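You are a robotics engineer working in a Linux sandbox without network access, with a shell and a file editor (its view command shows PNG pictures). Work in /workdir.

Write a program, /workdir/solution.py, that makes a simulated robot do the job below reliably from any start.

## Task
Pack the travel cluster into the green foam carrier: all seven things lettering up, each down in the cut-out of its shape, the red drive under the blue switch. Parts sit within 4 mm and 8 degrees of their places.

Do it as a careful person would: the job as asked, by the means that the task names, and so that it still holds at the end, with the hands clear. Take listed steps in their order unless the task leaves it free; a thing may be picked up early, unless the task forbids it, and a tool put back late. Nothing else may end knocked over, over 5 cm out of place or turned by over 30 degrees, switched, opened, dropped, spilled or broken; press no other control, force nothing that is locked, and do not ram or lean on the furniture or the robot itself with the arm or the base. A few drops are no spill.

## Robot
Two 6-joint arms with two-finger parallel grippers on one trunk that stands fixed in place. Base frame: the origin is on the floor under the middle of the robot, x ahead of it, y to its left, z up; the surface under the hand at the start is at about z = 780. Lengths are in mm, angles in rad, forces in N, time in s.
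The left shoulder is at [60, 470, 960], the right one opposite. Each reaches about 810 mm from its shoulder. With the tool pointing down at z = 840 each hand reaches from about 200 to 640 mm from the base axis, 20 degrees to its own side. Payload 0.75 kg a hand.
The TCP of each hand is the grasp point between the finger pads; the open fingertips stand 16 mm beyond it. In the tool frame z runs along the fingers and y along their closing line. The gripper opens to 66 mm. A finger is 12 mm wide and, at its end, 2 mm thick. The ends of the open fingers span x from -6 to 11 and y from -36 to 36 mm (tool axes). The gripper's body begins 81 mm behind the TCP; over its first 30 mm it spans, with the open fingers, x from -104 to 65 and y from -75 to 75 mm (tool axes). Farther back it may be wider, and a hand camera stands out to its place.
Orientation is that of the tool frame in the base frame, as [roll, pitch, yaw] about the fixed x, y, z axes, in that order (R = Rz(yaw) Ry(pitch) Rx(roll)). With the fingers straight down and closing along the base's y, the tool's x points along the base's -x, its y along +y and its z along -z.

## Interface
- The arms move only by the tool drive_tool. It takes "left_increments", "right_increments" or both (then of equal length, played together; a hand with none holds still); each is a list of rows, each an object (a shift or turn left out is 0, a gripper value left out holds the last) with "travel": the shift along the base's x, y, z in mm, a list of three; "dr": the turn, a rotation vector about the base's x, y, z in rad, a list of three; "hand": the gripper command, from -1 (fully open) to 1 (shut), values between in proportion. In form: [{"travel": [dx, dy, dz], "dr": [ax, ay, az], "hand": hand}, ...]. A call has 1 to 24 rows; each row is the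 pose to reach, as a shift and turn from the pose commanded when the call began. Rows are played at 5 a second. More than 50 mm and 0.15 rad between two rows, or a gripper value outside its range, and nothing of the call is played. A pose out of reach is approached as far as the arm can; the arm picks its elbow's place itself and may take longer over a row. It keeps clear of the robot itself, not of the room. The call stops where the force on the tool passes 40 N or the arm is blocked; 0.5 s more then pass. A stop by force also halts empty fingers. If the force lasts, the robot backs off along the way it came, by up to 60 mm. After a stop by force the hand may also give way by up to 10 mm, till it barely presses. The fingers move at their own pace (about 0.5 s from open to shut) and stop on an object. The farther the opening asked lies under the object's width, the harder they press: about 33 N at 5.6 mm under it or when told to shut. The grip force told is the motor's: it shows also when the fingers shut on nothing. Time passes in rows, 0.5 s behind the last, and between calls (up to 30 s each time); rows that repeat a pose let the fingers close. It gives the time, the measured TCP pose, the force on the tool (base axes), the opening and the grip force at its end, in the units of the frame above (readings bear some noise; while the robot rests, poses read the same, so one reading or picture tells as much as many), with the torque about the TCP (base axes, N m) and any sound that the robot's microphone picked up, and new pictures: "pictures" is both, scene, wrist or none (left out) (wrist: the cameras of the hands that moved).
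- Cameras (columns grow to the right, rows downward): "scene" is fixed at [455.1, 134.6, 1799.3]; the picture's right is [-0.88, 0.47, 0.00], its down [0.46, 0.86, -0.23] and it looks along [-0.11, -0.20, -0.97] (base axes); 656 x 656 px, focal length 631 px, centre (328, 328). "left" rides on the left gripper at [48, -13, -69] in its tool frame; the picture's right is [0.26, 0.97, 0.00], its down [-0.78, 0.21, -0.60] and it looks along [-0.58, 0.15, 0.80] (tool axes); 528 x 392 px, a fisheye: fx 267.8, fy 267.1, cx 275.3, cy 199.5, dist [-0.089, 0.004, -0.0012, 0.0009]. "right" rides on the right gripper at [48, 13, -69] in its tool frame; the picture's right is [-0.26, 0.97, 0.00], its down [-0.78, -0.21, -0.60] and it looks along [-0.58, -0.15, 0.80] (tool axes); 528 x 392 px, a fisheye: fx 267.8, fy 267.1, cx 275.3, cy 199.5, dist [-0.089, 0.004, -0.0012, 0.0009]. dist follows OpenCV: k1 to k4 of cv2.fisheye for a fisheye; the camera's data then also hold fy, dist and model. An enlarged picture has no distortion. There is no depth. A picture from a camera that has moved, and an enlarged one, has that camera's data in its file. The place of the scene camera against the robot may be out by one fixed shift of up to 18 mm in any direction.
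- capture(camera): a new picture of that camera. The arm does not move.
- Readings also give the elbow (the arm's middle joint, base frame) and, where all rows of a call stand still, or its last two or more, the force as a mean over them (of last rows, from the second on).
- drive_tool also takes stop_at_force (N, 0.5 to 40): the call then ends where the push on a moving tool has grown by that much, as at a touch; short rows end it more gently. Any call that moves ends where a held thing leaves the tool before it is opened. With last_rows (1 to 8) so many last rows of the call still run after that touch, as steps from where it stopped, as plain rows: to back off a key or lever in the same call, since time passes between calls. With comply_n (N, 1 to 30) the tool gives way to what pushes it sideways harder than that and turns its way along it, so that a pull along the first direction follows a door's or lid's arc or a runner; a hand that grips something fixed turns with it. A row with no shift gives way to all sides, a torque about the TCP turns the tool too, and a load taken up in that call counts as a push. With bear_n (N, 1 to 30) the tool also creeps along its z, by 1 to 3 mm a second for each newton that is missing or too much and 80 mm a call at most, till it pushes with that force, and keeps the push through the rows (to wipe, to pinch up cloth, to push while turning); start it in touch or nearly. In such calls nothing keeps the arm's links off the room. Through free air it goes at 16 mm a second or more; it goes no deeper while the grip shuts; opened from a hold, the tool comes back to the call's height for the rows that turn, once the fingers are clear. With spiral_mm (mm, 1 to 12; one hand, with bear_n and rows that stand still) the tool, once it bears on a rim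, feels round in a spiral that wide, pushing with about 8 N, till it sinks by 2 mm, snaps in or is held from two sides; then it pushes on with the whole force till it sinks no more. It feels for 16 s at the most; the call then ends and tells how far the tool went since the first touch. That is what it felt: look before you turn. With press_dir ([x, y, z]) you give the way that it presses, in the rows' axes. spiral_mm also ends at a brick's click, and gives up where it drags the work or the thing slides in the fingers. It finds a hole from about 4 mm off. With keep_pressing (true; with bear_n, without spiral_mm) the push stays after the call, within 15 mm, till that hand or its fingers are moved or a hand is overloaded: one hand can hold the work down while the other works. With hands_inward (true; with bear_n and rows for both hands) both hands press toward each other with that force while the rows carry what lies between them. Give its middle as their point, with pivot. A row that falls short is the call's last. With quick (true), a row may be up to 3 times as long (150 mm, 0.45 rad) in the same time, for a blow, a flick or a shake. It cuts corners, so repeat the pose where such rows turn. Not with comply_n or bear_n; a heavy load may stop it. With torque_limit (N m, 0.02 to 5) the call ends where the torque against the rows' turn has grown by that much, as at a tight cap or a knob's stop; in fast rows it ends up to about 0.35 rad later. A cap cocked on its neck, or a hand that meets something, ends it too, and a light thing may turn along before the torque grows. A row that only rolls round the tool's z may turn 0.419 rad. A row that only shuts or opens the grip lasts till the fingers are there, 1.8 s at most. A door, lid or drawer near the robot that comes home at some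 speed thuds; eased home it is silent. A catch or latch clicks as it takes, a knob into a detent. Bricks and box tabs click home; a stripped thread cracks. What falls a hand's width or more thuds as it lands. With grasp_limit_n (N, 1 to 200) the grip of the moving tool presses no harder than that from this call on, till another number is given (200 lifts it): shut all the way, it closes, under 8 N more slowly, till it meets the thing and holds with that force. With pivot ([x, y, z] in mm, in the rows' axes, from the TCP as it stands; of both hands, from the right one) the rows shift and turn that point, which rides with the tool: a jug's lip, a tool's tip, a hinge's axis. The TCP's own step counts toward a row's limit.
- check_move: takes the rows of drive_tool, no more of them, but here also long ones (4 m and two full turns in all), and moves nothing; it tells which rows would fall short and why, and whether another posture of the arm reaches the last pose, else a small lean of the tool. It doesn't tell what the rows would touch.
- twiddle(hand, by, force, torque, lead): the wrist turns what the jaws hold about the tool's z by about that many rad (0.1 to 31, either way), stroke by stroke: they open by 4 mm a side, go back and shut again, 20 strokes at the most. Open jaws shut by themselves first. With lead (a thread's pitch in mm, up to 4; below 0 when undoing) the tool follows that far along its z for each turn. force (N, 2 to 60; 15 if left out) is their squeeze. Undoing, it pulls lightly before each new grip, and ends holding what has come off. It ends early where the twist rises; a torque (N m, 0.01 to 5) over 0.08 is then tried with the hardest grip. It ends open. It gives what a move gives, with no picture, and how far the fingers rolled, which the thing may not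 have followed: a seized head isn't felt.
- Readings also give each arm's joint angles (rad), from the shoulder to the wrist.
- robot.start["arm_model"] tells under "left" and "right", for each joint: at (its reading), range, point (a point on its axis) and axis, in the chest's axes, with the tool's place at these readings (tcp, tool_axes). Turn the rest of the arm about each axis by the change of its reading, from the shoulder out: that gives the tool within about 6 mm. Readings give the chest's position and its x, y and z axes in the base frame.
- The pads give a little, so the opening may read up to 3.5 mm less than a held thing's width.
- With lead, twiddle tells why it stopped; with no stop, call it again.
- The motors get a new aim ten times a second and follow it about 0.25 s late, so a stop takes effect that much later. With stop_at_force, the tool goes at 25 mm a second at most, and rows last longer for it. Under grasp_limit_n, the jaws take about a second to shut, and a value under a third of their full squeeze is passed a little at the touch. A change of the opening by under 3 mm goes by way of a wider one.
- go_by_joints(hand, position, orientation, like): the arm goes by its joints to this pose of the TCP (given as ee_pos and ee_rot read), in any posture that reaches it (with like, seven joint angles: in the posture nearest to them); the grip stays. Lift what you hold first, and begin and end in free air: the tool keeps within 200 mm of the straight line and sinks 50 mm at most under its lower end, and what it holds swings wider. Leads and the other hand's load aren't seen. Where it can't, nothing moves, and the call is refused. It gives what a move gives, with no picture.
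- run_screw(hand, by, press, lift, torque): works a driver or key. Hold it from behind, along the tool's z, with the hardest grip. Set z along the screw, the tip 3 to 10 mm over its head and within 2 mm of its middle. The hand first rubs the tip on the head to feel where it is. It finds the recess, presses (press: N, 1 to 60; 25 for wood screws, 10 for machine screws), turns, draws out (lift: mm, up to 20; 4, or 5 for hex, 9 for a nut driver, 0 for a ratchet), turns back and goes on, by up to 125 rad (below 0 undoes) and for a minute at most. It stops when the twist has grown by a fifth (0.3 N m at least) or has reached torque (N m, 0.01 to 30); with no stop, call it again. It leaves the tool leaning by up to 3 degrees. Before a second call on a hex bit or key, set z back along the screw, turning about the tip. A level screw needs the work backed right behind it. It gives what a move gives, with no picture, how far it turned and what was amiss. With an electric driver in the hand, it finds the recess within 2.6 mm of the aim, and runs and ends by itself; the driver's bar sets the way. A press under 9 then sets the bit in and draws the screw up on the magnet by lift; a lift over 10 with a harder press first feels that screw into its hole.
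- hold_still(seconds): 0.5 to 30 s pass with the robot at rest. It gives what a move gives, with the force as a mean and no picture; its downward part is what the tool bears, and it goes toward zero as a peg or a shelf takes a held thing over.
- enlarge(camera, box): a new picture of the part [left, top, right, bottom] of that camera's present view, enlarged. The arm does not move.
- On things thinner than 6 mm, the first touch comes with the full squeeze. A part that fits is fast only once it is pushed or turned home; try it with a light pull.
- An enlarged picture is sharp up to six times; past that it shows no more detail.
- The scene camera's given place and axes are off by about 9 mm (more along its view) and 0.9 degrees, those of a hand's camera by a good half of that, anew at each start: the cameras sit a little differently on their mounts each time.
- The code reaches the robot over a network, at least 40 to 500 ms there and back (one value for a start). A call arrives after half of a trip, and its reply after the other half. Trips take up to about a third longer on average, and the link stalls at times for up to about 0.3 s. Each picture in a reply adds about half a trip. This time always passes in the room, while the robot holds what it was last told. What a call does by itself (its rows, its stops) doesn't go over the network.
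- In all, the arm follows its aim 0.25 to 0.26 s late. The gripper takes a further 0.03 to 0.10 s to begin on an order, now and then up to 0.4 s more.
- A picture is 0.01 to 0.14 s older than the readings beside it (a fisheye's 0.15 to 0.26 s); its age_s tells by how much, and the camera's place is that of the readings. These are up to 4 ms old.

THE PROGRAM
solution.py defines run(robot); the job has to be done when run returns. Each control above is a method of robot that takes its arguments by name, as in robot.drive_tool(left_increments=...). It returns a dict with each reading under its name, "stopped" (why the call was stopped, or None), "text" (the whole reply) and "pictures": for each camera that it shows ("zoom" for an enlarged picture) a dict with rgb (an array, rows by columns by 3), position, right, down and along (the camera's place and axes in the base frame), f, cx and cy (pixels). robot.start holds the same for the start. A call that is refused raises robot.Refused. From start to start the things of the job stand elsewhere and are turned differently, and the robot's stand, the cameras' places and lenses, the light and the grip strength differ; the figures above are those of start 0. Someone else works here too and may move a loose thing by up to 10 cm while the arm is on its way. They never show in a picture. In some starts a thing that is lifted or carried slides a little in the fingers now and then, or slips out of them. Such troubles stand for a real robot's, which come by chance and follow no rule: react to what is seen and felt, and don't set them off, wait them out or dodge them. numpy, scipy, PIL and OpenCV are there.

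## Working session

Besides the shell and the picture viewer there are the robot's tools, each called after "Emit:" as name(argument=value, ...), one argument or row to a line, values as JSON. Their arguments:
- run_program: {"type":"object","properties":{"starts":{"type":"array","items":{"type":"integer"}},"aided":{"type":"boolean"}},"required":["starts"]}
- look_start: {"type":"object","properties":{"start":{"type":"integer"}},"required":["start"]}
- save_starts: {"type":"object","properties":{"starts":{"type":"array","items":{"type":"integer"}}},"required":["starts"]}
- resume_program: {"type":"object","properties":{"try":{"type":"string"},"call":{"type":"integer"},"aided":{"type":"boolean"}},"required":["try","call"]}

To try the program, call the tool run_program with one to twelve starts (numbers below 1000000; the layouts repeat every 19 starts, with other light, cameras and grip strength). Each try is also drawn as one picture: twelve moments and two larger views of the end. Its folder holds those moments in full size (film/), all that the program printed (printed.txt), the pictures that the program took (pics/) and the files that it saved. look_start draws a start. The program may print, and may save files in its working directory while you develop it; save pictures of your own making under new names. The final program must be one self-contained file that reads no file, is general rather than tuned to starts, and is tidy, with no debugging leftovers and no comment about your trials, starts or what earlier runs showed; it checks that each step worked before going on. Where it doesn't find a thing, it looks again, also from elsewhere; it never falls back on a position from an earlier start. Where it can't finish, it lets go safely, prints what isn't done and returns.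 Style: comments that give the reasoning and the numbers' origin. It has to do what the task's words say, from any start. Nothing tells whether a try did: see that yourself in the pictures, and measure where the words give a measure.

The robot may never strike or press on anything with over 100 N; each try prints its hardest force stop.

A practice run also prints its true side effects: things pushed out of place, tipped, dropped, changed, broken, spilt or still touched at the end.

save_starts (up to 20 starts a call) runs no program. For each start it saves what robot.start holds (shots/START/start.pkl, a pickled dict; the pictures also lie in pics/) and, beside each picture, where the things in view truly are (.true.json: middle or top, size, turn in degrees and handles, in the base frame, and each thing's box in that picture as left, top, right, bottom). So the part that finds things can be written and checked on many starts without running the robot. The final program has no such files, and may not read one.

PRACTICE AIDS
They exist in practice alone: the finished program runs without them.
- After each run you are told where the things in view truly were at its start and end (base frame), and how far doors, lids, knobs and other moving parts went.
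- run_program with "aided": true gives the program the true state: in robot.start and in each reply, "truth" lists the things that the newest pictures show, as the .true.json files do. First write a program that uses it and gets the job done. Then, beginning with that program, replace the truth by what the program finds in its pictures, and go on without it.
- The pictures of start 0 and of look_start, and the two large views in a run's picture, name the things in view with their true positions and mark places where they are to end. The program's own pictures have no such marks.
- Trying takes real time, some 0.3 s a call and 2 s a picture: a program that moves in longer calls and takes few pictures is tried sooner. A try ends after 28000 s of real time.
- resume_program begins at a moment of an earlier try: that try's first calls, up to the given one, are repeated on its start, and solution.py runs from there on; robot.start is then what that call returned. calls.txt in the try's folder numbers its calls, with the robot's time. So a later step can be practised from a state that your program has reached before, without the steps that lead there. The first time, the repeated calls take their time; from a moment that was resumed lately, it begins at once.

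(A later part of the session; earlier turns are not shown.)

```bash
cd /workdir/dev; cat parts/40_arm.py parts/50_hand.py
```

```text
# ---------------------------------------------------------------- the arms

JOINTS = [0, 1, 3, 4, 5, 6]      # the third of the seven readings is no joint on these arms
FULL_OPENING = 66.0
TRAVEL_HEIGHT = FOAM_TOP + 45    # packed things stand 11 mm proud, and long moves sag up to 17 mm
# A joint that breaks loose from its friction slips on by about twice this (rad), so smaller
# corrections are not worth making.
SLIP = np.array([1.0, 2.0, 2.0, 3.0, 3.0, 3.0]) * 1e-3


class Chain:
    """The arm's kinematics: it swings, pitches at shoulder and elbow, and has a ball wrist.

    The lengths come from the model that the robot gives."""

    def __init__(self, model, chest):
        at, points = np.array(model["at"])[JOINTS], apply(chest, np.array(model["point"])[JOINTS])
        self.limits = np.array(model["range"])[JOINTS]
        self.sense = np.sign(model["axis"][0][2])     # the left arm counts swing and rolls clockwise
        self.shoulder = points[1]
        upper = (points[2] - points[1]) @ about(2, self.sense * at[0])
        self.crank = np.arctan2(upper[0], upper[2]) - at[1]
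        self.upper, self.fore = norm(upper), norm(points[4] - points[2])
        self.hand = norm(apply(chest, model["tcp"]) - points[4])

    def forward(self, angles):
        swing, shoulder, elbow, twist, bend, roll = angles
        upper = about(2, self.sense * swing) @ about(1, shoulder + self.crank)
        fore = upper @ about(1, elbow - self.crank)
        hand = fore @ about(2, self.sense * twist) @ about(1, bend) @ about(2, self.sense * roll)
        return pose(hand, self.shoulder + (self.upper * upper + self.fore * fore + self.hand * hand)[:, 2])

    def wrist(self, m):
        """The wrist's middle for tool pose(s) m, from the shoulder."""
        return m[..., :3, 3] - self.hand * m[..., :3, 2] - self.shoulder

    def bearing(self, m):
        wrist = self.wrist(m)
        return np.arctan2(wrist[..., 1], wrist[..., 0])

    def solve(self, m):
        """The joint angles for tool pose(s) m, elbow up; beyond reach, those of the stretched arm."""
        wrist, a, b = self.wrist(m), self.upper, self.fore
        span = np.clip(norm(wrist), 20, a + b - 1)
        upper = np.arctan2(norm(wrist[..., :2]), wrist[..., 2]) - np.arccos((a * a + span ** 2 - b * b) / (2 * a * span))
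        elbow = np.arccos((span ** 2 - a * a - b * b) / (2 * a * b))
        hand = about(1, -upper - elbow) @ about(2, -self.bearing(m)) @ m[..., :3, :3]
        return np.stack([self.sense * self.bearing(m), upper - self.crank, elbow + self.crank,
                         self.sense * np.arctan2(hand[..., 1, 2], hand[..., 0, 2]),
                         np.arccos(np.clip(hand[..., 2, 2], -1, 1)),
                         self.sense * np.arctan2(hand[..., 2, 1], -hand[..., 2, 0])], -1)

    def slack(self, m):
        """How far pose(s) m are from the end of the arm's reach (mm; a joint's degree counts as 3).

        The wrist also has to stay bent, or its two rolls would spin against each other."""
        angles = self.solve(m)
        room = np.minimum(angles - self.limits[:, 0], self.limits[:, 1] - angles).min(-1)
        room = np.minimum(room, angles[..., 4] - 10 * DEG)
        return np.minimum(self.upper + self.fore - 2 - norm(self.wrist(m)), 3 * room / DEG)

    def heading(self, m):
        """The way along the ground that the hand's camera faces, counted on through the roll's range."""
        rough = self.bearing(m) - self.sense * self.solve(m)[5]
        return rough + wrap(np.arctan2(-m[0, 1], m[1, 1]) - rough)

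    def path(self, begin, end, step):
        """Joint angles from pose to pose, easing in and out, about `step` mm apart.

        The wrist goes straight, which keeps it in reach, and the hand turns about the vertical
        the way that its roll allows."""
        headings, wrists = [self.heading(m) for m in (begin, end)], [self.wrist(m) for m in (begin, end)]
        leans = [about(2, -heading) @ m[:3, :3] for heading, m in zip(headings, (begin, end))]
        spin, tilt = headings[1] - headings[0], turn_vector(leans[1] @ leans[0].T)
        count = max(norm(wrists[1] - wrists[0]) / step, (abs(spin) + norm(tilt)) / min(0.11, step / 100))
        even = np.linspace(0, 1, int(count * 1.25) + 2)[1:]
        out = []
        for share in even - 0.04 * np.sin(2 * np.pi * even):
            rot = about(2, headings[0] + spin * share) @ turn(tilt * share) @ leans[0]
            wrist = self.shoulder + wrists[0] + (wrists[1] - wrists[0]) * share
            angles = self.solve(pose(rot, wrist + self.hand * rot[:, 2]))
            roll = self.sense * (self.sense * angles[0] - headings[0] - spin * share)
            angles[5] = roll + wrap(angles[5] - roll)
            out.append(np.clip(angles, self.limits[:, 0] + 0.01, self.limits[:, 1] - 0.01))
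        return out

    def play(self, angles):
        """How far each joint's aim has to lead it before it moves (rad, measured with slow ramps).

        The shoulder's friction grows with the weight on it, so with the arm's stretch."""
        stretch = norm(self.wrist(self.forward(angles))[:2])
        return np.array([2.7, 2.0 + 0.027 * stretch, 5.0, 3.0, 3.0, 2.7]) * 1e-3


class Arm:
    """One arm. Its methods take and give true poses of the tool in the room."""

    def __init__(self, robot, side):
        self.robot, self.side = robot, side
        start = robot.start
        chest = pose(np.transpose(start["chest axes"]), start["chest position"])
        self.chain = Chain(start["arm_model"][side], chest)
        self.lag = np.zeros(6)            # how far each joint's aim is ahead of the joint
        self.height_error = 0.0           # true height less read height
        self.turn_error = np.zeros(3)     # the same for the turn, in axes that swing with the arm
        self.wood, self.mount_share = None, 0.0
        self.read(start)
        self.mount = inverse(self.reading) @ camera_pose(start["pictures"][side])
        self.given_mount = self.mount
        self.load, self.held = None, None     # the kind of thing in the fingers, and its pose there
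        self.held_width = 0.0
        self.travel_height = TRAVEL_HEIGHT
        self.mark, self.sure = 0.0, 0.0       # its lettering when that pose was fitted; the fit's quality
        self.view(start, empty=True)

    def read(self, reply):
        self.angles = np.array(reply[self.side + "_joint angles"])[JOINTS]
        self.reading = self.chain.forward(self.angles)
        self.opening = reply[self.side + "_grip_width"]

    def swing(self, m):
        return about(2, self.chain.bearing(m))

    def corrected(self, m, way):
        error = self.swing(m) @ turn(way * self.turn_error) @ np.swapaxes(self.swing(m), -1, -2)
        return raised(pose(error @ m[..., :3, :3], m[..., :3, 3]), way * self.height_error)

    @property
    def pose(self):
        return self.corrected(self.reading, 1)

    def as_read(self, m):
        return self.corrected(m, -1)

    def slack(self, m):
        return self.chain.slack(self.as_read(m))

    def rolls_round(self, begin, end):
        """Whether the end of the roll's range lies between two near poses, so that it has to go the long way."""
        begin, end = (self.chain.solve(self.as_read(m))[..., 5] for m in (begin, end))
        return np.abs(end - begin) > np.pi

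    def correct(self, seen, height, yaw=None):
        """Learn the tool's true lean and height from a level thing just seen; gives its true pose."""
        in_tool = inverse(self.pose) @ seen
        true = level(0, 0, height, yaw_of(seen) if yaw is None else yaw) @ inverse(in_tool)
        self.height_error = true[2, 3] - self.reading[2, 3]
        self.turn_error = self.swing(self.reading).T @ difference(true, self.reading)[3:]
        return self.pose @ in_tool

    def drive(self, aims, opening=None, **options):
        """Send the joints' aims one after the other, as rows of drive_tool."""
        aim = self.angles + self.lag
        poses = [self.chain.forward(aim)]
        for aim in aims:
            last, new = poses[-1], self.chain.forward(aim)
            step = difference(new, last)
            count = int(max(norm(step[:3]) / 49, norm(step[3:]) / 0.147)) + 1    # a row's limits
            poses += [between(last, new, (i + 1) / count) for i in range(count)]
        hand = {} if opening is None else {"hand": float(np.clip(1 - 2 * opening / FULL_OPENING, -1, 1))}
        for first in range(0, len(poses) - 1, 24):
            steps = [difference(m, poses[first]) for m in poses[first + 1:first + 25]]
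            rows = [{"travel": step[:3].tolist(), "dr": step[3:].tolist(), **hand} for step in steps]
            reply = self.robot.drive_tool(**{self.side + "_increments": rows}, **options)
            self.read(reply)
            if reply["stopped"]:
                self.lag = np.zeros(6)    # after a stop the robot aims at about where it stands
                raise Stopped(f"the {self.side} arm was stopped: {reply['stopped']}")
        self.lag = aim - self.angles
        return reply

    def go(self, *targets, step=8.0, opening=None, touching=False, aloft=False):
        """Move straight through poses. Each joint's aim leads it by its play, in the way it moves."""
        path = [self.angles]
        for before, target in zip((self.pose, *targets), targets):
            if self.slack(target) < 0 or (self.rolls_round(before, target) and not aloft):
                raise Trouble(f"the {self.side} arm does not reach there")
            path += self.chain.path(self.chain.forward(path[-1]), self.as_read(target), step)
        lead, run, aims = np.clip(self.lag / self.chain.play(self.angles), -1, 1), np.zeros(6), []
        for before, angles in zip(path, path[1:]):
            lead = np.clip(lead + (angles - before) / SLIP, -1, 1)
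            run = np.where(np.sign(run) * (angles - before) > -1e-4, run, 0) + angles - before
            aims.append(angles + lead * self.chain.play(angles))
        self.drive(aims, opening)
        if not touching:
            # In free air no joint trails its aim by more than its play, and one that has just slid
            # some way trails by just that. This keeps errors of the reckoning from adding up.
            play = self.chain.play(self.angles)
            self.lag = np.where(np.abs(run) > 0.025, lead * play, np.clip(self.lag, -play, play))

    def travel(self, target, opening=None):
        """Go to a pose over everything. A load stays low, so that it doesn't fall far if it slips."""
        points = hand_points(self.opening)
        if self.load:
            points = np.vstack([points, apply(self.held, self.load.hull)])
        # The fingertips swing low while the hand changes its lean, so a large change is made in parts.
        parts = int(norm((self.pose - target)[2, :3]) / 0.5)
        path = self.chain.path(self.reading, self.as_read(target), 10) if parts else []
        way = [self.pose, *(self.corrected(self.chain.forward(path[len(path) * (part + 1) // (parts + 1)]), 1)
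                            for part in range(parts)), target]
        over = [raised(m, max(0, self.travel_height - apply(m, points)[:, 2].min())) for m in way]
        self.go(*[m for m in over if self.slack(m) > 0], target, step=35, opening=opening, aloft=True)

    @property
    def holds(self):
        return self.load is not None and self.opening > self.held_width - 5     # the pads give up to 3.5 mm

    def park(self):
        """Beside the shoulder, where the scene camera sees past the arm."""
        aside = hand_pose(self.chain.shoulder * [1, 1.1, 1] + [160, 0, 140], 0, 0)
        if norm(self.miss(aside)[:3]) > 40:
            self.travel(aside, FULL_OPENING)

    def miss(self, target):
        """What is left to go to a pose: the shift of the fingertips, and the turn."""
        tips = pose(np.eye(3), [0, 0, FINGERTIP])
        return difference(target @ tips, self.pose @ tips)

    def settle(self, target, tolerance, tries=4):
        """Step toward a pose till it is met within the tolerance (3 in mm, 3 in rad)."""
        for _ in range(tries):
            if (np.abs(self.miss(target)) < tolerance).all():
                break
            self.go(target, step=8.0)

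    def haul(self, *targets):
        """Move through poses against friction, under which the soft joints trail by up to 45 mm."""
        self.go(*targets, step=9, touching=True)
        for _ in range(2):
            if norm(self.miss(targets[-1])[:2]) > 7:
                missing = wrap(self.chain.solve(self.as_read(targets[-1])) - self.angles)
                self.drive([self.angles + self.lag + missing * share for share in np.linspace(0, 1, 7)[1:]])
        self.go(self.pose)     # the pull ends before the fingers open

    def grip(self, opening, **options):
        self.drive([self.angles + self.lag] * 2, opening, **options)

    def let_go(self, by):
        """Open just a little, as neighbours and foam are near, and draw back along the fingers."""
        self.load = None
        self.grip(min(self.opening + by, FULL_OPENING))
        back = backed(self.pose, 45)
        self.go(back if self.slack(back) > 0 else shifted(back, -20 * unit(self.chain.wrist(back))), step=12)

    def look(self, empty=False):
        """A picture of the hand camera. It is up to 0.26 s old, so the arm stands still first."""
        return self.view(self.drive([self.angles + self.lag], pictures="wrist"), empty)

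    def view(self, reply, empty):
        """The reply's picture less the fingers. Empty fingers also show where the camera sits."""
        view = View(reply["pictures"][self.side], self.pose @ self.mount, self.wood)
        self.wood = view.wood
        if empty and self.mount_share < 0.9:
            tool, share, _ = fit_fingers(view, view.pose @ inverse(self.given_mount), self.opening)
            if share > max(0.6, self.mount_share):
                self.mount, self.mount_share = inverse(tool) @ view.pose, share
                view.pose = self.pose @ self.mount
        return view.without([apply(self.pose, finger(part, side, self.opening))
                             for part in FINGER_PARTS for side in (-1, 1)])


# ---------------------------------------------------------------- the hand's poses and its room

PAD = np.array([4.2, 0, FINGERTIP])    # the middle between the fingertips, in the tool frame
# From enlarged side views: a finger from the tip up (z, thickness, least x, greatest x), then the
# front edges of the fingers' rail, of the housing on the hand's back and of the camera.
FINGER_PROFILE = [(16, 2, -1, 9), (11, 4, -3, 10), (6, 7, -4, 11), (0, 10, -7, 12), (-8, 13, -10, 14),
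                  (-20, 19, -14, 16), (-40, 28, -21, 20)]
FINGER_SKIN = np.array([(x, y, z) for z, thick, *xs in FINGER_PROFILE for x in xs for y in (0, thick)])
BODY = np.array([(x, y, -78) for x in (-24, 34) for y in (-77, -50, 50, 77)]
                + [(x, y, z) for x, z in [(-104, -92), (-85, -98), (60, -68)] for y in np.linspace(-28, 28, 5)])


def hand_points(opening):
    return np.vstack([finger(FINGER_SKIN, side, opening) for side in (-1, 1)] + [BODY])


def hand_pose(point, heading, lean):
    """The tool with its fingertips at a point, leaning about the line that they close along.

    With a lean below 0 the wrist goes the way that the camera faces, and the camera comes to look
    from straight above; the other way it soon sees too little of what lies under the hand."""
    rot = about(2, heading) @ about(1, -lean) @ np.diag([-1.0, 1, -1])
    return pose(rot, point - rot @ PAD)


def backed(m, by):
    return shifted(m, -by * m[..., :3, 2])


def pinch(top, depth, heading, lean):
    """The tool round the middle of a top face, the 10 mm wide tips reaching `depth` under it."""
    return backed(hand_pose(top, heading, lean), -(depth - 5 * abs(np.sin(lean))) / np.cos(lean))


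def grip_on(kind, lean):
    """The tool in a thing's frame. The cut-outs leave no finger room, so only what stays above
    them is held: 10 mm, or 8 mm of the drive, which goes in under the foam's top."""
    return pinch(UP * kind.height, 8 if kind is DRIVE else 10, 0.0, lean)


def turning_grip(lie):
    """The tool in a lie's frame for a quarter turn. The hand holds the end that is or comes uppermost,
    and leans by 35 degrees while the thing lies and by 55 the other way while it stands: both leave
    the hand's body 20 mm over the table. A round thing is held across its middle."""
    if lie is lie.flat.on_end:
        return lie.flat_pose @ turning_grip(lie.flat.blank)
    end = 8 if lie.round else lie.length / 2 - 6
    return pinch(np.array([end, 0, lie.height]), min(lie.height - 4, 15), 0.0, -35 * DEG)


def opening_for(width):
    return min(width + 16, FULL_OPENING)


def hook_tilts(kind):
    """The slopes along and across a thing that put the far ends of its edges 8 mm higher."""
    return np.array([0, 18 * DEG]) if kind.round else np.minimum(8 / kind.size[:2], 16 * DEG)


def low_corners(kind):
    return np.array([(0, 1), (0, -1)] if kind.round else [(1, 1), (1, -1), (-1, 1), (-1, -1)])


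def hooked(kind, corner, inset, depth, share):
    """A thing over its cut-out with one lower corner `depth` down in it and `inset` off the walls.

    The arms stop about 2 mm off their aim, more than the clearance. Tilted (share 1), the corner
    enters although the rest still overhangs, and the walls then lead the thing to its place."""
    half, rise = kind.size[:2] / 2, hook_tilts(kind) * np.array(share)
    rot = turn([-corner[1] * rise[1], corner[0] * rise[0], 0])
    return pose(rot, np.r_[corner * (half + CLEARANCE - np.array(inset)), -depth] - rot @ np.r_[corner * half, 0])


def upright(kind, seen):
    """A seen pose set level about its top's middle."""
    return level(*(apply(seen, UP * kind.height) - UP * kind.height), yaw_of(seen))


def gap_to(points, kind, at):
    """How far each set of points (..., n, 3) stays beside or above a level thing at pose(s) `at`."""
    local = apply(inverse(at), points)
    beside = norm(np.maximum(np.abs(local[..., :2]) - kind.size[:2] / 2 + kind.radius, 0)) - kind.radius
    return np.maximum(beside, local[..., 2] - kind.height).min(-1, initial=99)


def footprint(kind):
    return along_edges(rounded_ring(kind.length, kind.width, kind.radius, 0), 10.0)[0]


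def slanted_grips(kind):
    """(cost, tool, opening): grips that only straddle a thing, and so reach farther than a square one.

    The fingers may meet it askew and off its middle, and one may be higher than the other."""
    ends = max(kind.length / 2 - 20, 0)
    for lean, skew, roll, along, opening in itertools.product(
            (0, -20, -30, -38), range(-40, 41, 10), range(-18, 19, 6), (-ends, 0, ends),
            (opening_for(kind.width), FULL_OPENING)):
        tool = pose(about(2, skew * DEG) @ about(0, roll * DEG), [along, 0, 0]) @ hand_pose(0, 0, lean * DEG)
        fingers = apply(tool, hand_points(opening)[:-len(BODY)]).reshape(2, -1, 3)
        lowest = fingers[..., 2].min(1)
        # The lower fingertip comes to 2 mm over the table, and the hand's middle to the thing's top.
        shift = UP * (2 - lowest.min())
        shift += about(2, skew * DEG)[:, 1] * np.tan(roll * DEG) * (0.8 * kind.height - shift[2])
        if lowest.max() + shift[2] < kind.height - 5 and gap_to(fingers + shift, kind, np.eye(4)).min() > 4:
            yield (roll / 6) ** 2 + (skew / 20) ** 2 + (lean / 25) ** 2 + abs(along) / 20, shifted(tool, shift), opening
```

```bash
cd /workdir/dev; cat parts/60_plan.py
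```

```text
# ---------------------------------------------------------------- choosing the next step
# Much of the carrier and some things lie beyond the reach of an upright hand. So a hand may lean,
# a thing may be set down for the other hand, and the carrier may be drawn nearer. Each way has a
# cost that stands for its risk; a step that costs NEVER or more cannot be made.

NEVER = 100.0
SET_DOWN_COST, DRAG_COST, RETURN_COST = 6.0, 6.0, 3.0
LEANS = np.array([0, -10, 10, -20, -26, -33]) * DEG
LEAN_COSTS = (LEANS / (12 * DEG)) ** 2
STEEPEST = 37 * DEG     # at this lean the housing is only 22 mm higher than the fingertips
CLUTTER_TOP = TABLE + 25

Piece = namedtuple("Piece", "kind pose")
Grip = namedtuple("Grip", "arm tool opening width name")     # tool: in the frame of what is taken
Carry = namedtuple("Carry", "piece grip pocket spot")        # into the pocket, or else to the spot
Turn = namedtuple("Turn", "piece grip spot")                 # by a quarter, and down on the spot
Drag = namedtuple("Drag", "piece grip goal")                 # of the piece, or else of the carrier
Option = namedtuple("Option", "cost step later in_way")      # for a piece and its pocket


class Layout:
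    """What lies where, as far as it is known."""

    def __init__(self):
        self.carrier, self.home, self.loose, self.packed = None, None, [], []
        self.edges, self.far_side = np.zeros((0, 3)), np.zeros((0, 3))     # lines, as find_table gives them
        self.clutter = np.zeros((0, 3))     # points of the table that other things cover

    def note_start(self):
        """Cables are too thin to be told from the grain, so the work stays within 55 mm behind the things."""
        sides = ConvexHull(np.vstack([apply(at, footprint(kind))[:, :2] for kind, at in self.pieces()])).equations
        self.home, self.far_side = self.carrier, sides[sides[:, 0] > 0.3] - [0, 0, 55]

    def overhang(self, points):
        """How far each set of points (..., n, 3) reaches beyond the part of the table that is used."""
        return beyond(points, np.vstack([self.edges, self.far_side])).max(-1)

    def astray(self, carriers):
        """How far carrier pose(s) are from where it stood, as a share of 5 cm or of 30 degrees."""
        return np.hypot(norm(carriers[..., :2, 3] - self.home[:2, 3]) / 50,
                        wrap(yaw_of(carriers) - yaw_of(self.home)) / (30 * DEG))

    def packed_pieces(self, carrier, but=None):
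        return [Piece(pocket.kind, carrier @ pocket.floor) for pocket in self.packed if pocket is not but]

    def loose_but(self, piece):
        return [other for other in self.loose if other is not piece]

    def pieces(self, but=None, carrier=None):
        carrier = self.carrier if carrier is None else carrier
        return self.loose_but(but) + self.packed_pieces(carrier) + [carrier_piece(carrier)]

    def neighbours(self, piece):
        """What a hand has to keep off as it takes a piece. On the carrier the fingertips stop at the foam."""
        return self.pieces(but=piece)[:-1 if self.on_carrier(piece.pose) else None]

    def on_carrier(self, at):
        return gap_to(at[None, :3, 3] * [1, 1, 0], *carrier_piece(self.carrier)) < 0

    def clutter_gap(self, points):
        beside = cKDTree(self.clutter[:, :2]).query(points[..., :2], distance_upper_bound=99)[0]
        return np.maximum(beside, points[..., 2] - CLUTTER_TOP).min(-1)


def carrier_piece(at):
    return Piece(CARRIER, raised(at, -CARRIER.height))


def reach_cost(arm, tools, spare=14):
    """Some reach is kept for what the scene camera errs, also 60 mm higher, on the way there."""
    slack = arm.slack(raised(tools, 60))
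    return np.maximum(35 - slack, 0) / 8 + (slack < spare) * (NEVER + (spare - slack) / 4)


def room_cost(points, pieces):
    gap = np.min([gap_to(points, *piece) for piece in pieces] + [np.full(points.shape[:-2], 99)], 0)
    return np.maximum(12 - gap, 0) / 1.5 + (gap < 2) * NEVER


def keeps_off(gaps, least):
    """Whether each way, given by its gaps from first to last, keeps a gap or at least its first one."""
    return gaps.min(-1) >= np.minimum(least, gaps[..., 0] - 2)


class Planner:
    def __init__(self, arms, layout):
        self.arms, self.layout = arms, layout
        self.setbacks = Counter()     # failures by a grip's name; each makes that grip dearer
        self.set_downs = Counter()    # by kind
        self.drags_in_row = 0         # each doubles the cost of the next, so that they cannot go on for ever

    def hand_room_cost(self, tools, opening, pieces):
        """A shadow may pass for clutter, so clutter alone forbids no grip."""
        points = apply(tools, hand_points(opening))
        return room_cost(points, pieces) + 2 * np.maximum(12 - self.layout.clutter_gap(points), 0)

    def grip_costs(self, kind, poses, pieces=None):
        """The costs of holding a thing at these poses, by [pose, arm, lean, like turn]."""
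        tools = poses[:, None, None] @ kind.like_turns @ np.array([grip_on(kind, lean) for lean in LEANS])[:, None]
        costs = np.stack([reach_cost(arm, tools) for arm in self.arms], 1)
        if pieces is not None:
            some, room = costs.min(1) < NEVER, np.zeros(tools.shape[:3])
            room[some] = self.hand_room_cost(tools[some], opening_for(kind.width), pieces)
            costs += room[:, None]
        return costs

    def lean_costs(self, kind):
        return LEAN_COSTS + [[5 * self.setbacks[kind, arm.side, lean] for lean in range(len(LEANS))]
                             for arm in self.arms]

    def pick_costs(self, piece, pieces=None):
        """By [arm, lean, like turn]; with no pieces to keep off, by reach alone."""
        return self.grip_costs(piece.kind, piece.pose[None], pieces)[0] + self.lean_costs(piece.kind)[..., None]

    def place_costs(self, pocket, carriers):
        too_steep = hook_tilts(pocket.kind)[0] - LEANS > STEEPEST
        return self.grip_costs(pocket.kind, carriers @ pocket.rim).min(-1) + 10 * NEVER * too_steep

    def grip(self, kind, costs):
        """The cheapest grip of costs by [arm, lean, like turn]."""
        arm, lean, like = np.unravel_index(np.argmin(costs), costs.shape)
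        return Grip(self.arms[arm], kind.like_turns[like] @ grip_on(kind, LEANS[lean]),
                    opening_for(kind.width), kind.width, (kind, self.arms[arm].side, lean))

    def handles(self):
        """(cost, grip) for dragging: on the outer wall beside an empty cut-out, or on a packed thing."""
        layout, holds = self.layout, []
        for pocket in POCKETS[1:]:
            if pocket in layout.packed:
                holds += [(raised(pocket.floor @ like, pocket.kind.height), pocket.kind.width, pocket)
                          for like in pocket.kind.like_turns if not pocket.kind.round]     # that one would spin
                continue
            middle, half = pocket.rim[:2, 3], np.abs(pocket.rim[:2, :2]) @ pocket.size / 2
            for axis, way in itertools.product((0, 1), (-1, 1)):
                wall = CARRIER.size[axis] / 2 - way * middle[axis] - half[axis]
                if wall < 42:
                    place = middle + np.eye(2)[axis] * way * (half[axis] + wall / 2)
                    place[0] += 30 * (pocket is SWITCH_POCKET)     # beside the notch
                    holds += [(level(*place, 0, (axis + like) * np.pi / 2), wall, pocket) for like in (1, 3)]
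        for (top, width, pocket), lean in itertools.product(holds, LEANS):
            tool = top @ pinch(0, 8, 0, lean)
            others = [piece for piece in layout.packed_pieces(layout.carrier, but=pocket) if piece.kind is not DRIVE]
            cost = (lean / (17 * DEG)) ** 2 + (pocket in layout.packed) + self.hand_room_cost(
                layout.carrier @ tool, opening_for(width), others + layout.loose)
            for arm in self.arms:
                grip = Grip(arm, tool, opening_for(width), width, (pocket, arm.side))
                whole = cost + reach_cost(arm, layout.carrier @ tool) + 5 * self.setbacks[grip.name]
                if whole < NEVER:
                    yield whole, grip

    def twist_costs(self, grip, shifts, halfway):
        """The costs of the torque that a grip has to pass on for these shifts of the carrier.

        Friction acts at the carrier's corners. As a lever of the whole friction force, the fingers
        held up to 190 mm with an empty carrier, and 9 mm less for each thing in it."""
        corner = norm(CARRIER.size[:2]) / 2
        lever = halfway[:, :2, :2] @ apply(grip.tool, PAD)[:2]
        torque = corner ** 2 * shifts[:, 2] - lever[:, 0] * shifts[:, 1] + lever[:, 1] * shifts[:, 0]
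        share = np.abs(torque) / (norm(shifts * [1, 1, corner]) + 1) / (190 - 9 * len(self.layout.packed))
        return 3 * share ** 4 + NEVER * (share > 1.1)

    def drags(self, shifts, spare=14):
        """For shifts (x, y, yaw) of the carrier: its ways as seven poses each, their costs and grips."""
        layout = self.layout
        steps = shifts[:, None] * np.linspace(0, 1, 7)[:, None]
        ways = pose(about(2, yaw_of(layout.carrier) + steps[..., 2]), layout.carrier[:3, 3] + steps * [1, 1, 0])
        costs, grips = np.full(len(ways), np.inf), np.full(len(ways), None)
        # The carrier trails the hand by up to 10 mm and 4 degrees, hence the 25 mm.
        free = keeps_off(gap_to(layout.clutter, CARRIER, ways), 25)
        # Once a corner hangs over the table's edge, the carrier sags and catches there.
        free &= keeps_off(-layout.overhang(apply(ways, rounded_ring(*CARRIER.size[:2], 0, 0)[::5])), 15)
        for cost, grip in sorted(self.handles(), key=lambda handle: handle[0]):
            new = cost + self.twist_costs(grip, shifts, ways[:, 3])
            some = free & (new < np.minimum(costs, NEVER))
            tools = ways[some, ::2] @ grip.tool
            new[some] += reach_cost(grip.arm, tools[:, 1:], spare).max(1)
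            new[some] += NEVER * grip.arm.rolls_round(tools[:, 0], tools[:, -1])
            for better in np.flatnonzero(some & (new < np.minimum(costs, NEVER))):
                costs[better], grips[better] = new[better], grip
        return ways, costs, grips

    @staticmethod
    def passes(ways, pieces):
        """Which ways of the carrier keep off these pieces."""
        return np.all([keeps_off(gap_to(apply(at, footprint(kind)), CARRIER, ways), 30) for kind, at in pieces]
                      + [np.ones(len(ways))], 0)

    def spots(self, kind, pieces):
        """Poses for a thing on the table, 20 mm clear of the pieces and the clutter."""
        layout = self.layout
        yaws = np.arange(0, kind.period - 0.01, np.pi / 8)
        points = grid((450, 0), 560, 16, TABLE).reshape(-1, 3)
        points = points[layout.overhang(points[:, None]) < -25]
        poses = pose(about(2, np.repeat(yaws, len(points))), np.tile(points, (len(yaws), 1)))
        for piece in reversed(pieces):
            poses = poses[gap_to(apply(poses, footprint(kind)), *piece) > 20]
        outlines = apply(poses, footprint(kind))
        return poses[(layout.overhang(outlines) < -12) & (layout.clutter_gap(outlines) > 20)]

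    def relay(self, piece, places, way=()):
        """(cost, step) of setting a thing down where a hand can go on with it, off the carrier's way."""
        kind, picks = piece.kind, self.pick_costs(piece, self.layout.neighbours(piece))
        pieces = self.layout.pieces(but=piece) + [carrier_piece(at) for at in way]
        spots = self.spots(kind, pieces)
        if len(way):
            spots = spots[keeps_off(gap_to(apply(spots, footprint(kind))[:, None], CARRIER, way), 38)]
        if not len(spots):
            return np.inf, None
        for near in (None, pieces):     # first by reach alone, then the best of those with the hand's room
            holds = self.grip_costs(kind, spots, near).min(-1)
            costs = ((holds + picks.min(-1)).min((1, 2)) + (holds + places + self.lean_costs(kind)).min((1, 2))
                     + norm(spots[:, :2, 3] - piece.pose[:2, 3]) / 200)
            order = np.argsort(costs)[:120]
            spots, holds, costs = spots[order], holds[order], costs[order]
        return (costs[0] + SET_DOWN_COST * (1 + self.set_downs[kind] / 2),
                Carry(piece, self.grip(kind, picks + holds[0][..., None]), None, spots[0]))

    def pull(self, piece, others):
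        """The step that slides a thing among others to where it can be lifted, or None."""
        (kind, at), best = piece, (NEVER, None)
        costs, tools, openings = (np.array(part) for part in zip(*slanted_grips(kind)))
        tools = kind.like_turns[:, None] @ tools
        for arm in self.arms:
            back = np.arctan2(*(arm.chain.shoulder - at[:3, 3])[1::-1])
            shifts = np.array([about(2, back + aside * DEG)[:, 0] * length
                               for aside in range(-75, 76, 15) for length in (40, 60, 80, 100, 120)])
            ways = np.array([[shifted(at, shift * share) for share in np.linspace(0, 1, 5)] for shift in shifts])
            outlines = apply(ways, footprint(kind))
            gaps = np.min([gap_to(outlines, *other) for other in others] + [self.layout.clutter_gap(outlines)], 0)
            ends = (self.grip_costs(kind, ways[:, -1], others).min(-1) + LEAN_COSTS).min((1, 2)) + norm(shifts) / 30
            ends += NEVER * ~(keeps_off(gaps, 15) & keeps_off(-self.layout.overhang(outlines), 20))
            starts = costs + reach_cost(arm, at @ tools)
            for like, number in list(zip(*np.unravel_index(np.argsort(starts, None), starts.shape)))[:40]:
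                grip = Grip(arm, tools[like, number], openings[number], kind.width, (kind, arm.side, like, number))
                hands = ways[:, ::2] @ grip.tool
                sums = (costs[number] + ends + 5 * self.setbacks[grip.name] + reach_cost(arm, hands).max(1)
                        + self.hand_room_cost(hands, grip.opening, others).max(1))
                if sums.min() < best[0]:
                    best = sums.min(), Drag(piece, grip, ways[sums.argmin(), -1])
        return best[1]

    def set_free(self, piece, ways, costs, grips):
        """For a thing that no hand can lift: a pull, or else the drag that makes room for one, or None."""
        layout = self.layout
        step = self.pull(piece, layout.pieces(but=piece))
        wanted = step or self.pull(piece, layout.loose_but(piece))
        if step or not wanted:
            return step
        hand = apply(piece.pose @ wanted.grip.tool, hand_points(wanted.grip.opening))
        costs = np.where(self.passes(ways, layout.loose), costs - gap_to(hand, CARRIER, ways[:, -1]) / 2, np.inf)
        for way in np.argsort(costs)[:8]:
            if way and costs[way] < NEVER and self.pull(piece, layout.pieces(piece, ways[way, -1])):
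                return Drag(None, grips[way], ways[way, -1])
        return None

    def low_costs(self, arm, tools, opening, pieces):
        """The costs of tool poses for a hand that may lean far, so that its whole length needs room."""
        costs = reach_cost(arm, tools) + reach_cost(arm, backed(tools, 75))
        for back in (0, 40, 80):
            costs[costs < NEVER] += self.hand_room_cost(backed(tools[costs < NEVER], back), opening, pieces)
        return costs

    def right(self, piece):
        """For a thing that is not lettering up: a quarter turn, or a move to where one can be made."""
        (kind, at), layout, best = piece, self.layout, (NEVER, None)
        opening, others = opening_for(kind.width), layout.pieces(but=piece)
        for new, tools in ((kind.next, [turning_grip(kind)]), (kind, [grip_on(kind, lean) for lean in LEANS[::3]])):
            spots = (self.spots(new, others)[::5, None] @ new.like_turns).reshape(-1, 4, 4)
            if new is new.flat:
                onward = (self.grip_costs(new, spots).min(-1) + LEAN_COSTS).min((1, 2))
            else:     # a further move may come between, but a round thing on its rim cannot be held from above
                onward = np.min([self.low_costs(arm, spots @ turning_grip(new), opening_for(new.width), others)
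                                 for arm in self.arms], 0)
                onward = onward + 2 * SET_DOWN_COST if new is kind else np.minimum(onward, NEVER if kind.round else 20)
            onward += norm(spots[:, :2, 3] - at[:2, 3]) / 100
            for arm, (number, tool) in itertools.product(self.arms, enumerate(tools)):
                name = (kind, arm.side, new is kind, number)
                picks = self.low_costs(arm, at @ kind.like_turns @ tool, opening, layout.neighbours(piece))
                if picks.min() < NEVER and len(spots):
                    ends = spots @ (tool if new is kind else inverse(kind.next_pose) @ tool)
                    costs = picks.min() + self.low_costs(arm, ends, opening, others) + onward + 5 * self.setbacks[name]
                    grip = Grip(arm, kind.like_turns[picks.argmin()] @ tool, opening, kind.width, name)
                    spot = spots[costs.argmin()]
                    if costs.min() < best[0]:
                        best = costs.min(), Carry(piece, grip, None, spot) if new is kind else Turn(piece, grip, spot)
        return best[1]

    def option(self, piece, pocket, ways, shared):
        """How a piece gets into a pocket now, and what it would cost after each way of the carrier."""
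        kind, places = piece.kind, self.place_costs(pocket, ways[:, -1])
        costs = self.pick_costs(piece, self.layout.neighbours(piece)) + places[0][..., None]
        cost, step = costs.min(), Carry(piece, self.grip(kind, costs), pocket, None)
        if cost > SET_DOWN_COST:
            cost, step = min((cost, step), self.relay(piece, places[0]), key=lambda pair: pair[0])
        picks = self.pick_costs(piece).min(-1)
        legs = picks.min(1)[:, None] + (places + self.lean_costs(kind)).min(2)[:, None]    # [way, arm, next arm]
        relayed = (legs + (1 - np.eye(2)) * np.where(shared, 3, NEVER)[:, None, None]).min((1, 2)) + SET_DOWN_COST
        in_way = ~self.passes(ways, [piece]) & ~self.layout.on_carrier(piece.pose)
        later = np.where(in_way, relayed + 1, np.minimum((picks + places).min((1, 2)), relayed))
        if self.pick_costs(piece, self.layout.loose_but(piece)).min() < NEVER:
            later[0] = cost     # else it waits for a loose neighbour to go, which no drag helps with
        return Option(cost, step, later, in_way)

    def next_step(self):
        """The first step of the cheapest plan that packs some things, drags once and packs the rest."""
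        layout = self.layout
        for piece in layout.loose:
            step = self.pick_costs(piece).min() >= NEVER and self.pull(piece, layout.pieces(but=piece))
            step = step or piece.kind is not piece.kind.flat and self.right(piece)
            if step:
                return step
        marks = np.arange(-160, 161, 20)
        shifts = np.array(sorted(itertools.product(marks[:11], marks, np.arange(-45, 46, 15) * DEG), key=norm))
        ways, totals, grips = self.drags(shifts)
        totals += DRAG_COST * 2 ** self.drags_in_row + norm(shifts * [1, 1, 120]) / 25
        totals += RETURN_COST * (layout.astray(ways[:, -1]) > 0.8)
        totals[~self.passes(ways, [piece for piece in layout.loose if piece.kind is not piece.kind.flat])] = np.inf
        totals[0] = 0     # the first way is to stay
        ways, grips, totals = (values[np.isfinite(totals)] for values in (ways, grips, totals))

        # A thing can change hands only where the carrier leaves room in the reach of both.
        shared = self.spots(NODE, [])
        shared = shared[self.grip_costs(NODE, shared)[:, :, :4].min((2, 3)).max(1) < NEVER][::3]
        shared = gap_to(apply(shared, footprint(NODE)[::3]), CARRIER, ways[:, -1:]).max(1, initial=0) > 25
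        options = {(number, pocket): self.option(piece, pocket, ways, shared)
                   for number, piece in enumerate(layout.loose) for pocket in POCKETS
                   if pocket.kind is piece.kind and pocket not in layout.packed}

        plans = []
        nodes = [pair for pair in options if pair[1].kind is NODE]     # they may go into either cut-out
        count = min(len({number for number, _ in nodes}), len({pocket for _, pocket in nodes}))
        for some in itertools.combinations(nodes, count):
            if len(set(sum(some, ()))) == 2 * count:
                chosen = {pocket: option for (number, pocket), option in options.items()
                          if (number, pocket) in some or pocket.kind is not NODE}
                first = {pocket: option.cost < np.minimum(option.later + 1.5, NEVER) for pocket, option in chosen.items()}
                if SWITCH_POCKET in first and DRIVE_POCKET not in layout.packed:
                    first[SWITCH_POCKET] &= first.get(DRIVE_POCKET, False)
                sums = totals + sum(np.where(first[pocket], option.cost, option.later) for pocket, option in chosen.items())
                plans += [(sums[way], way, chosen, first) for way in np.flatnonzero(sums <= sums[0])]
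        for rank, (_, way, chosen, first) in enumerate(sorted(plans, key=lambda plan: plan[0])):
            ready = [option for pocket, option in chosen.items() if first[pocket][way]
                     and (pocket is not SWITCH_POCKET or DRIVE_POCKET in layout.packed)]
            if ready:
                return min(ready, key=lambda option: option.cost).step
            blockers = [(option.step.piece, pocket) for pocket, option in chosen.items() if option.in_way[way]]
            if way and not blockers:
                return Drag(None, grips[way], ways[way, -1])
            for piece, pocket in blockers if rank < 12 else []:
                places = np.minimum(self.place_costs(pocket, ways[way, -1:])[0], 20)     # a second drag may follow
                cost, step = self.relay(piece, places, ways[way])
                if cost < NEVER:
                    return step
        return next(filter(None, (self.set_free(piece, ways, totals, grips) for piece in layout.loose
                                  if self.pick_costs(piece, layout.neighbours(piece)).min() >= NEVER)), None)

    def way_home(self):
        """A drag that brings the carrier clearly nearer to where it stood, or None."""
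        layout = self.layout
        whole = difference(layout.home, layout.carrier)[[0, 1, 5]]
        asides = np.array(list(itertools.product(range(-60, 61, 20), repeat=2)))
        shifts = np.vstack([np.c_[whole[:2] * share + asides, np.full(len(asides), whole[2] * turned)]
                            for share in (1, 0.5) for turned in (1, 0.75, 0.5, 0.25, 0)])
        ways, costs, grips = self.drags(shifts, spare=0)     # it does no harm if this one ends short
        left = layout.astray(ways[:, -1])
        costs[~self.passes(ways, layout.loose) | (left > layout.astray(layout.carrier) - 0.15)] = np.inf
        best = np.argmin(costs + 15 * left)
        return Drag(None, grips[best], ways[best, -1]) if np.isfinite(costs[best]) else None
```

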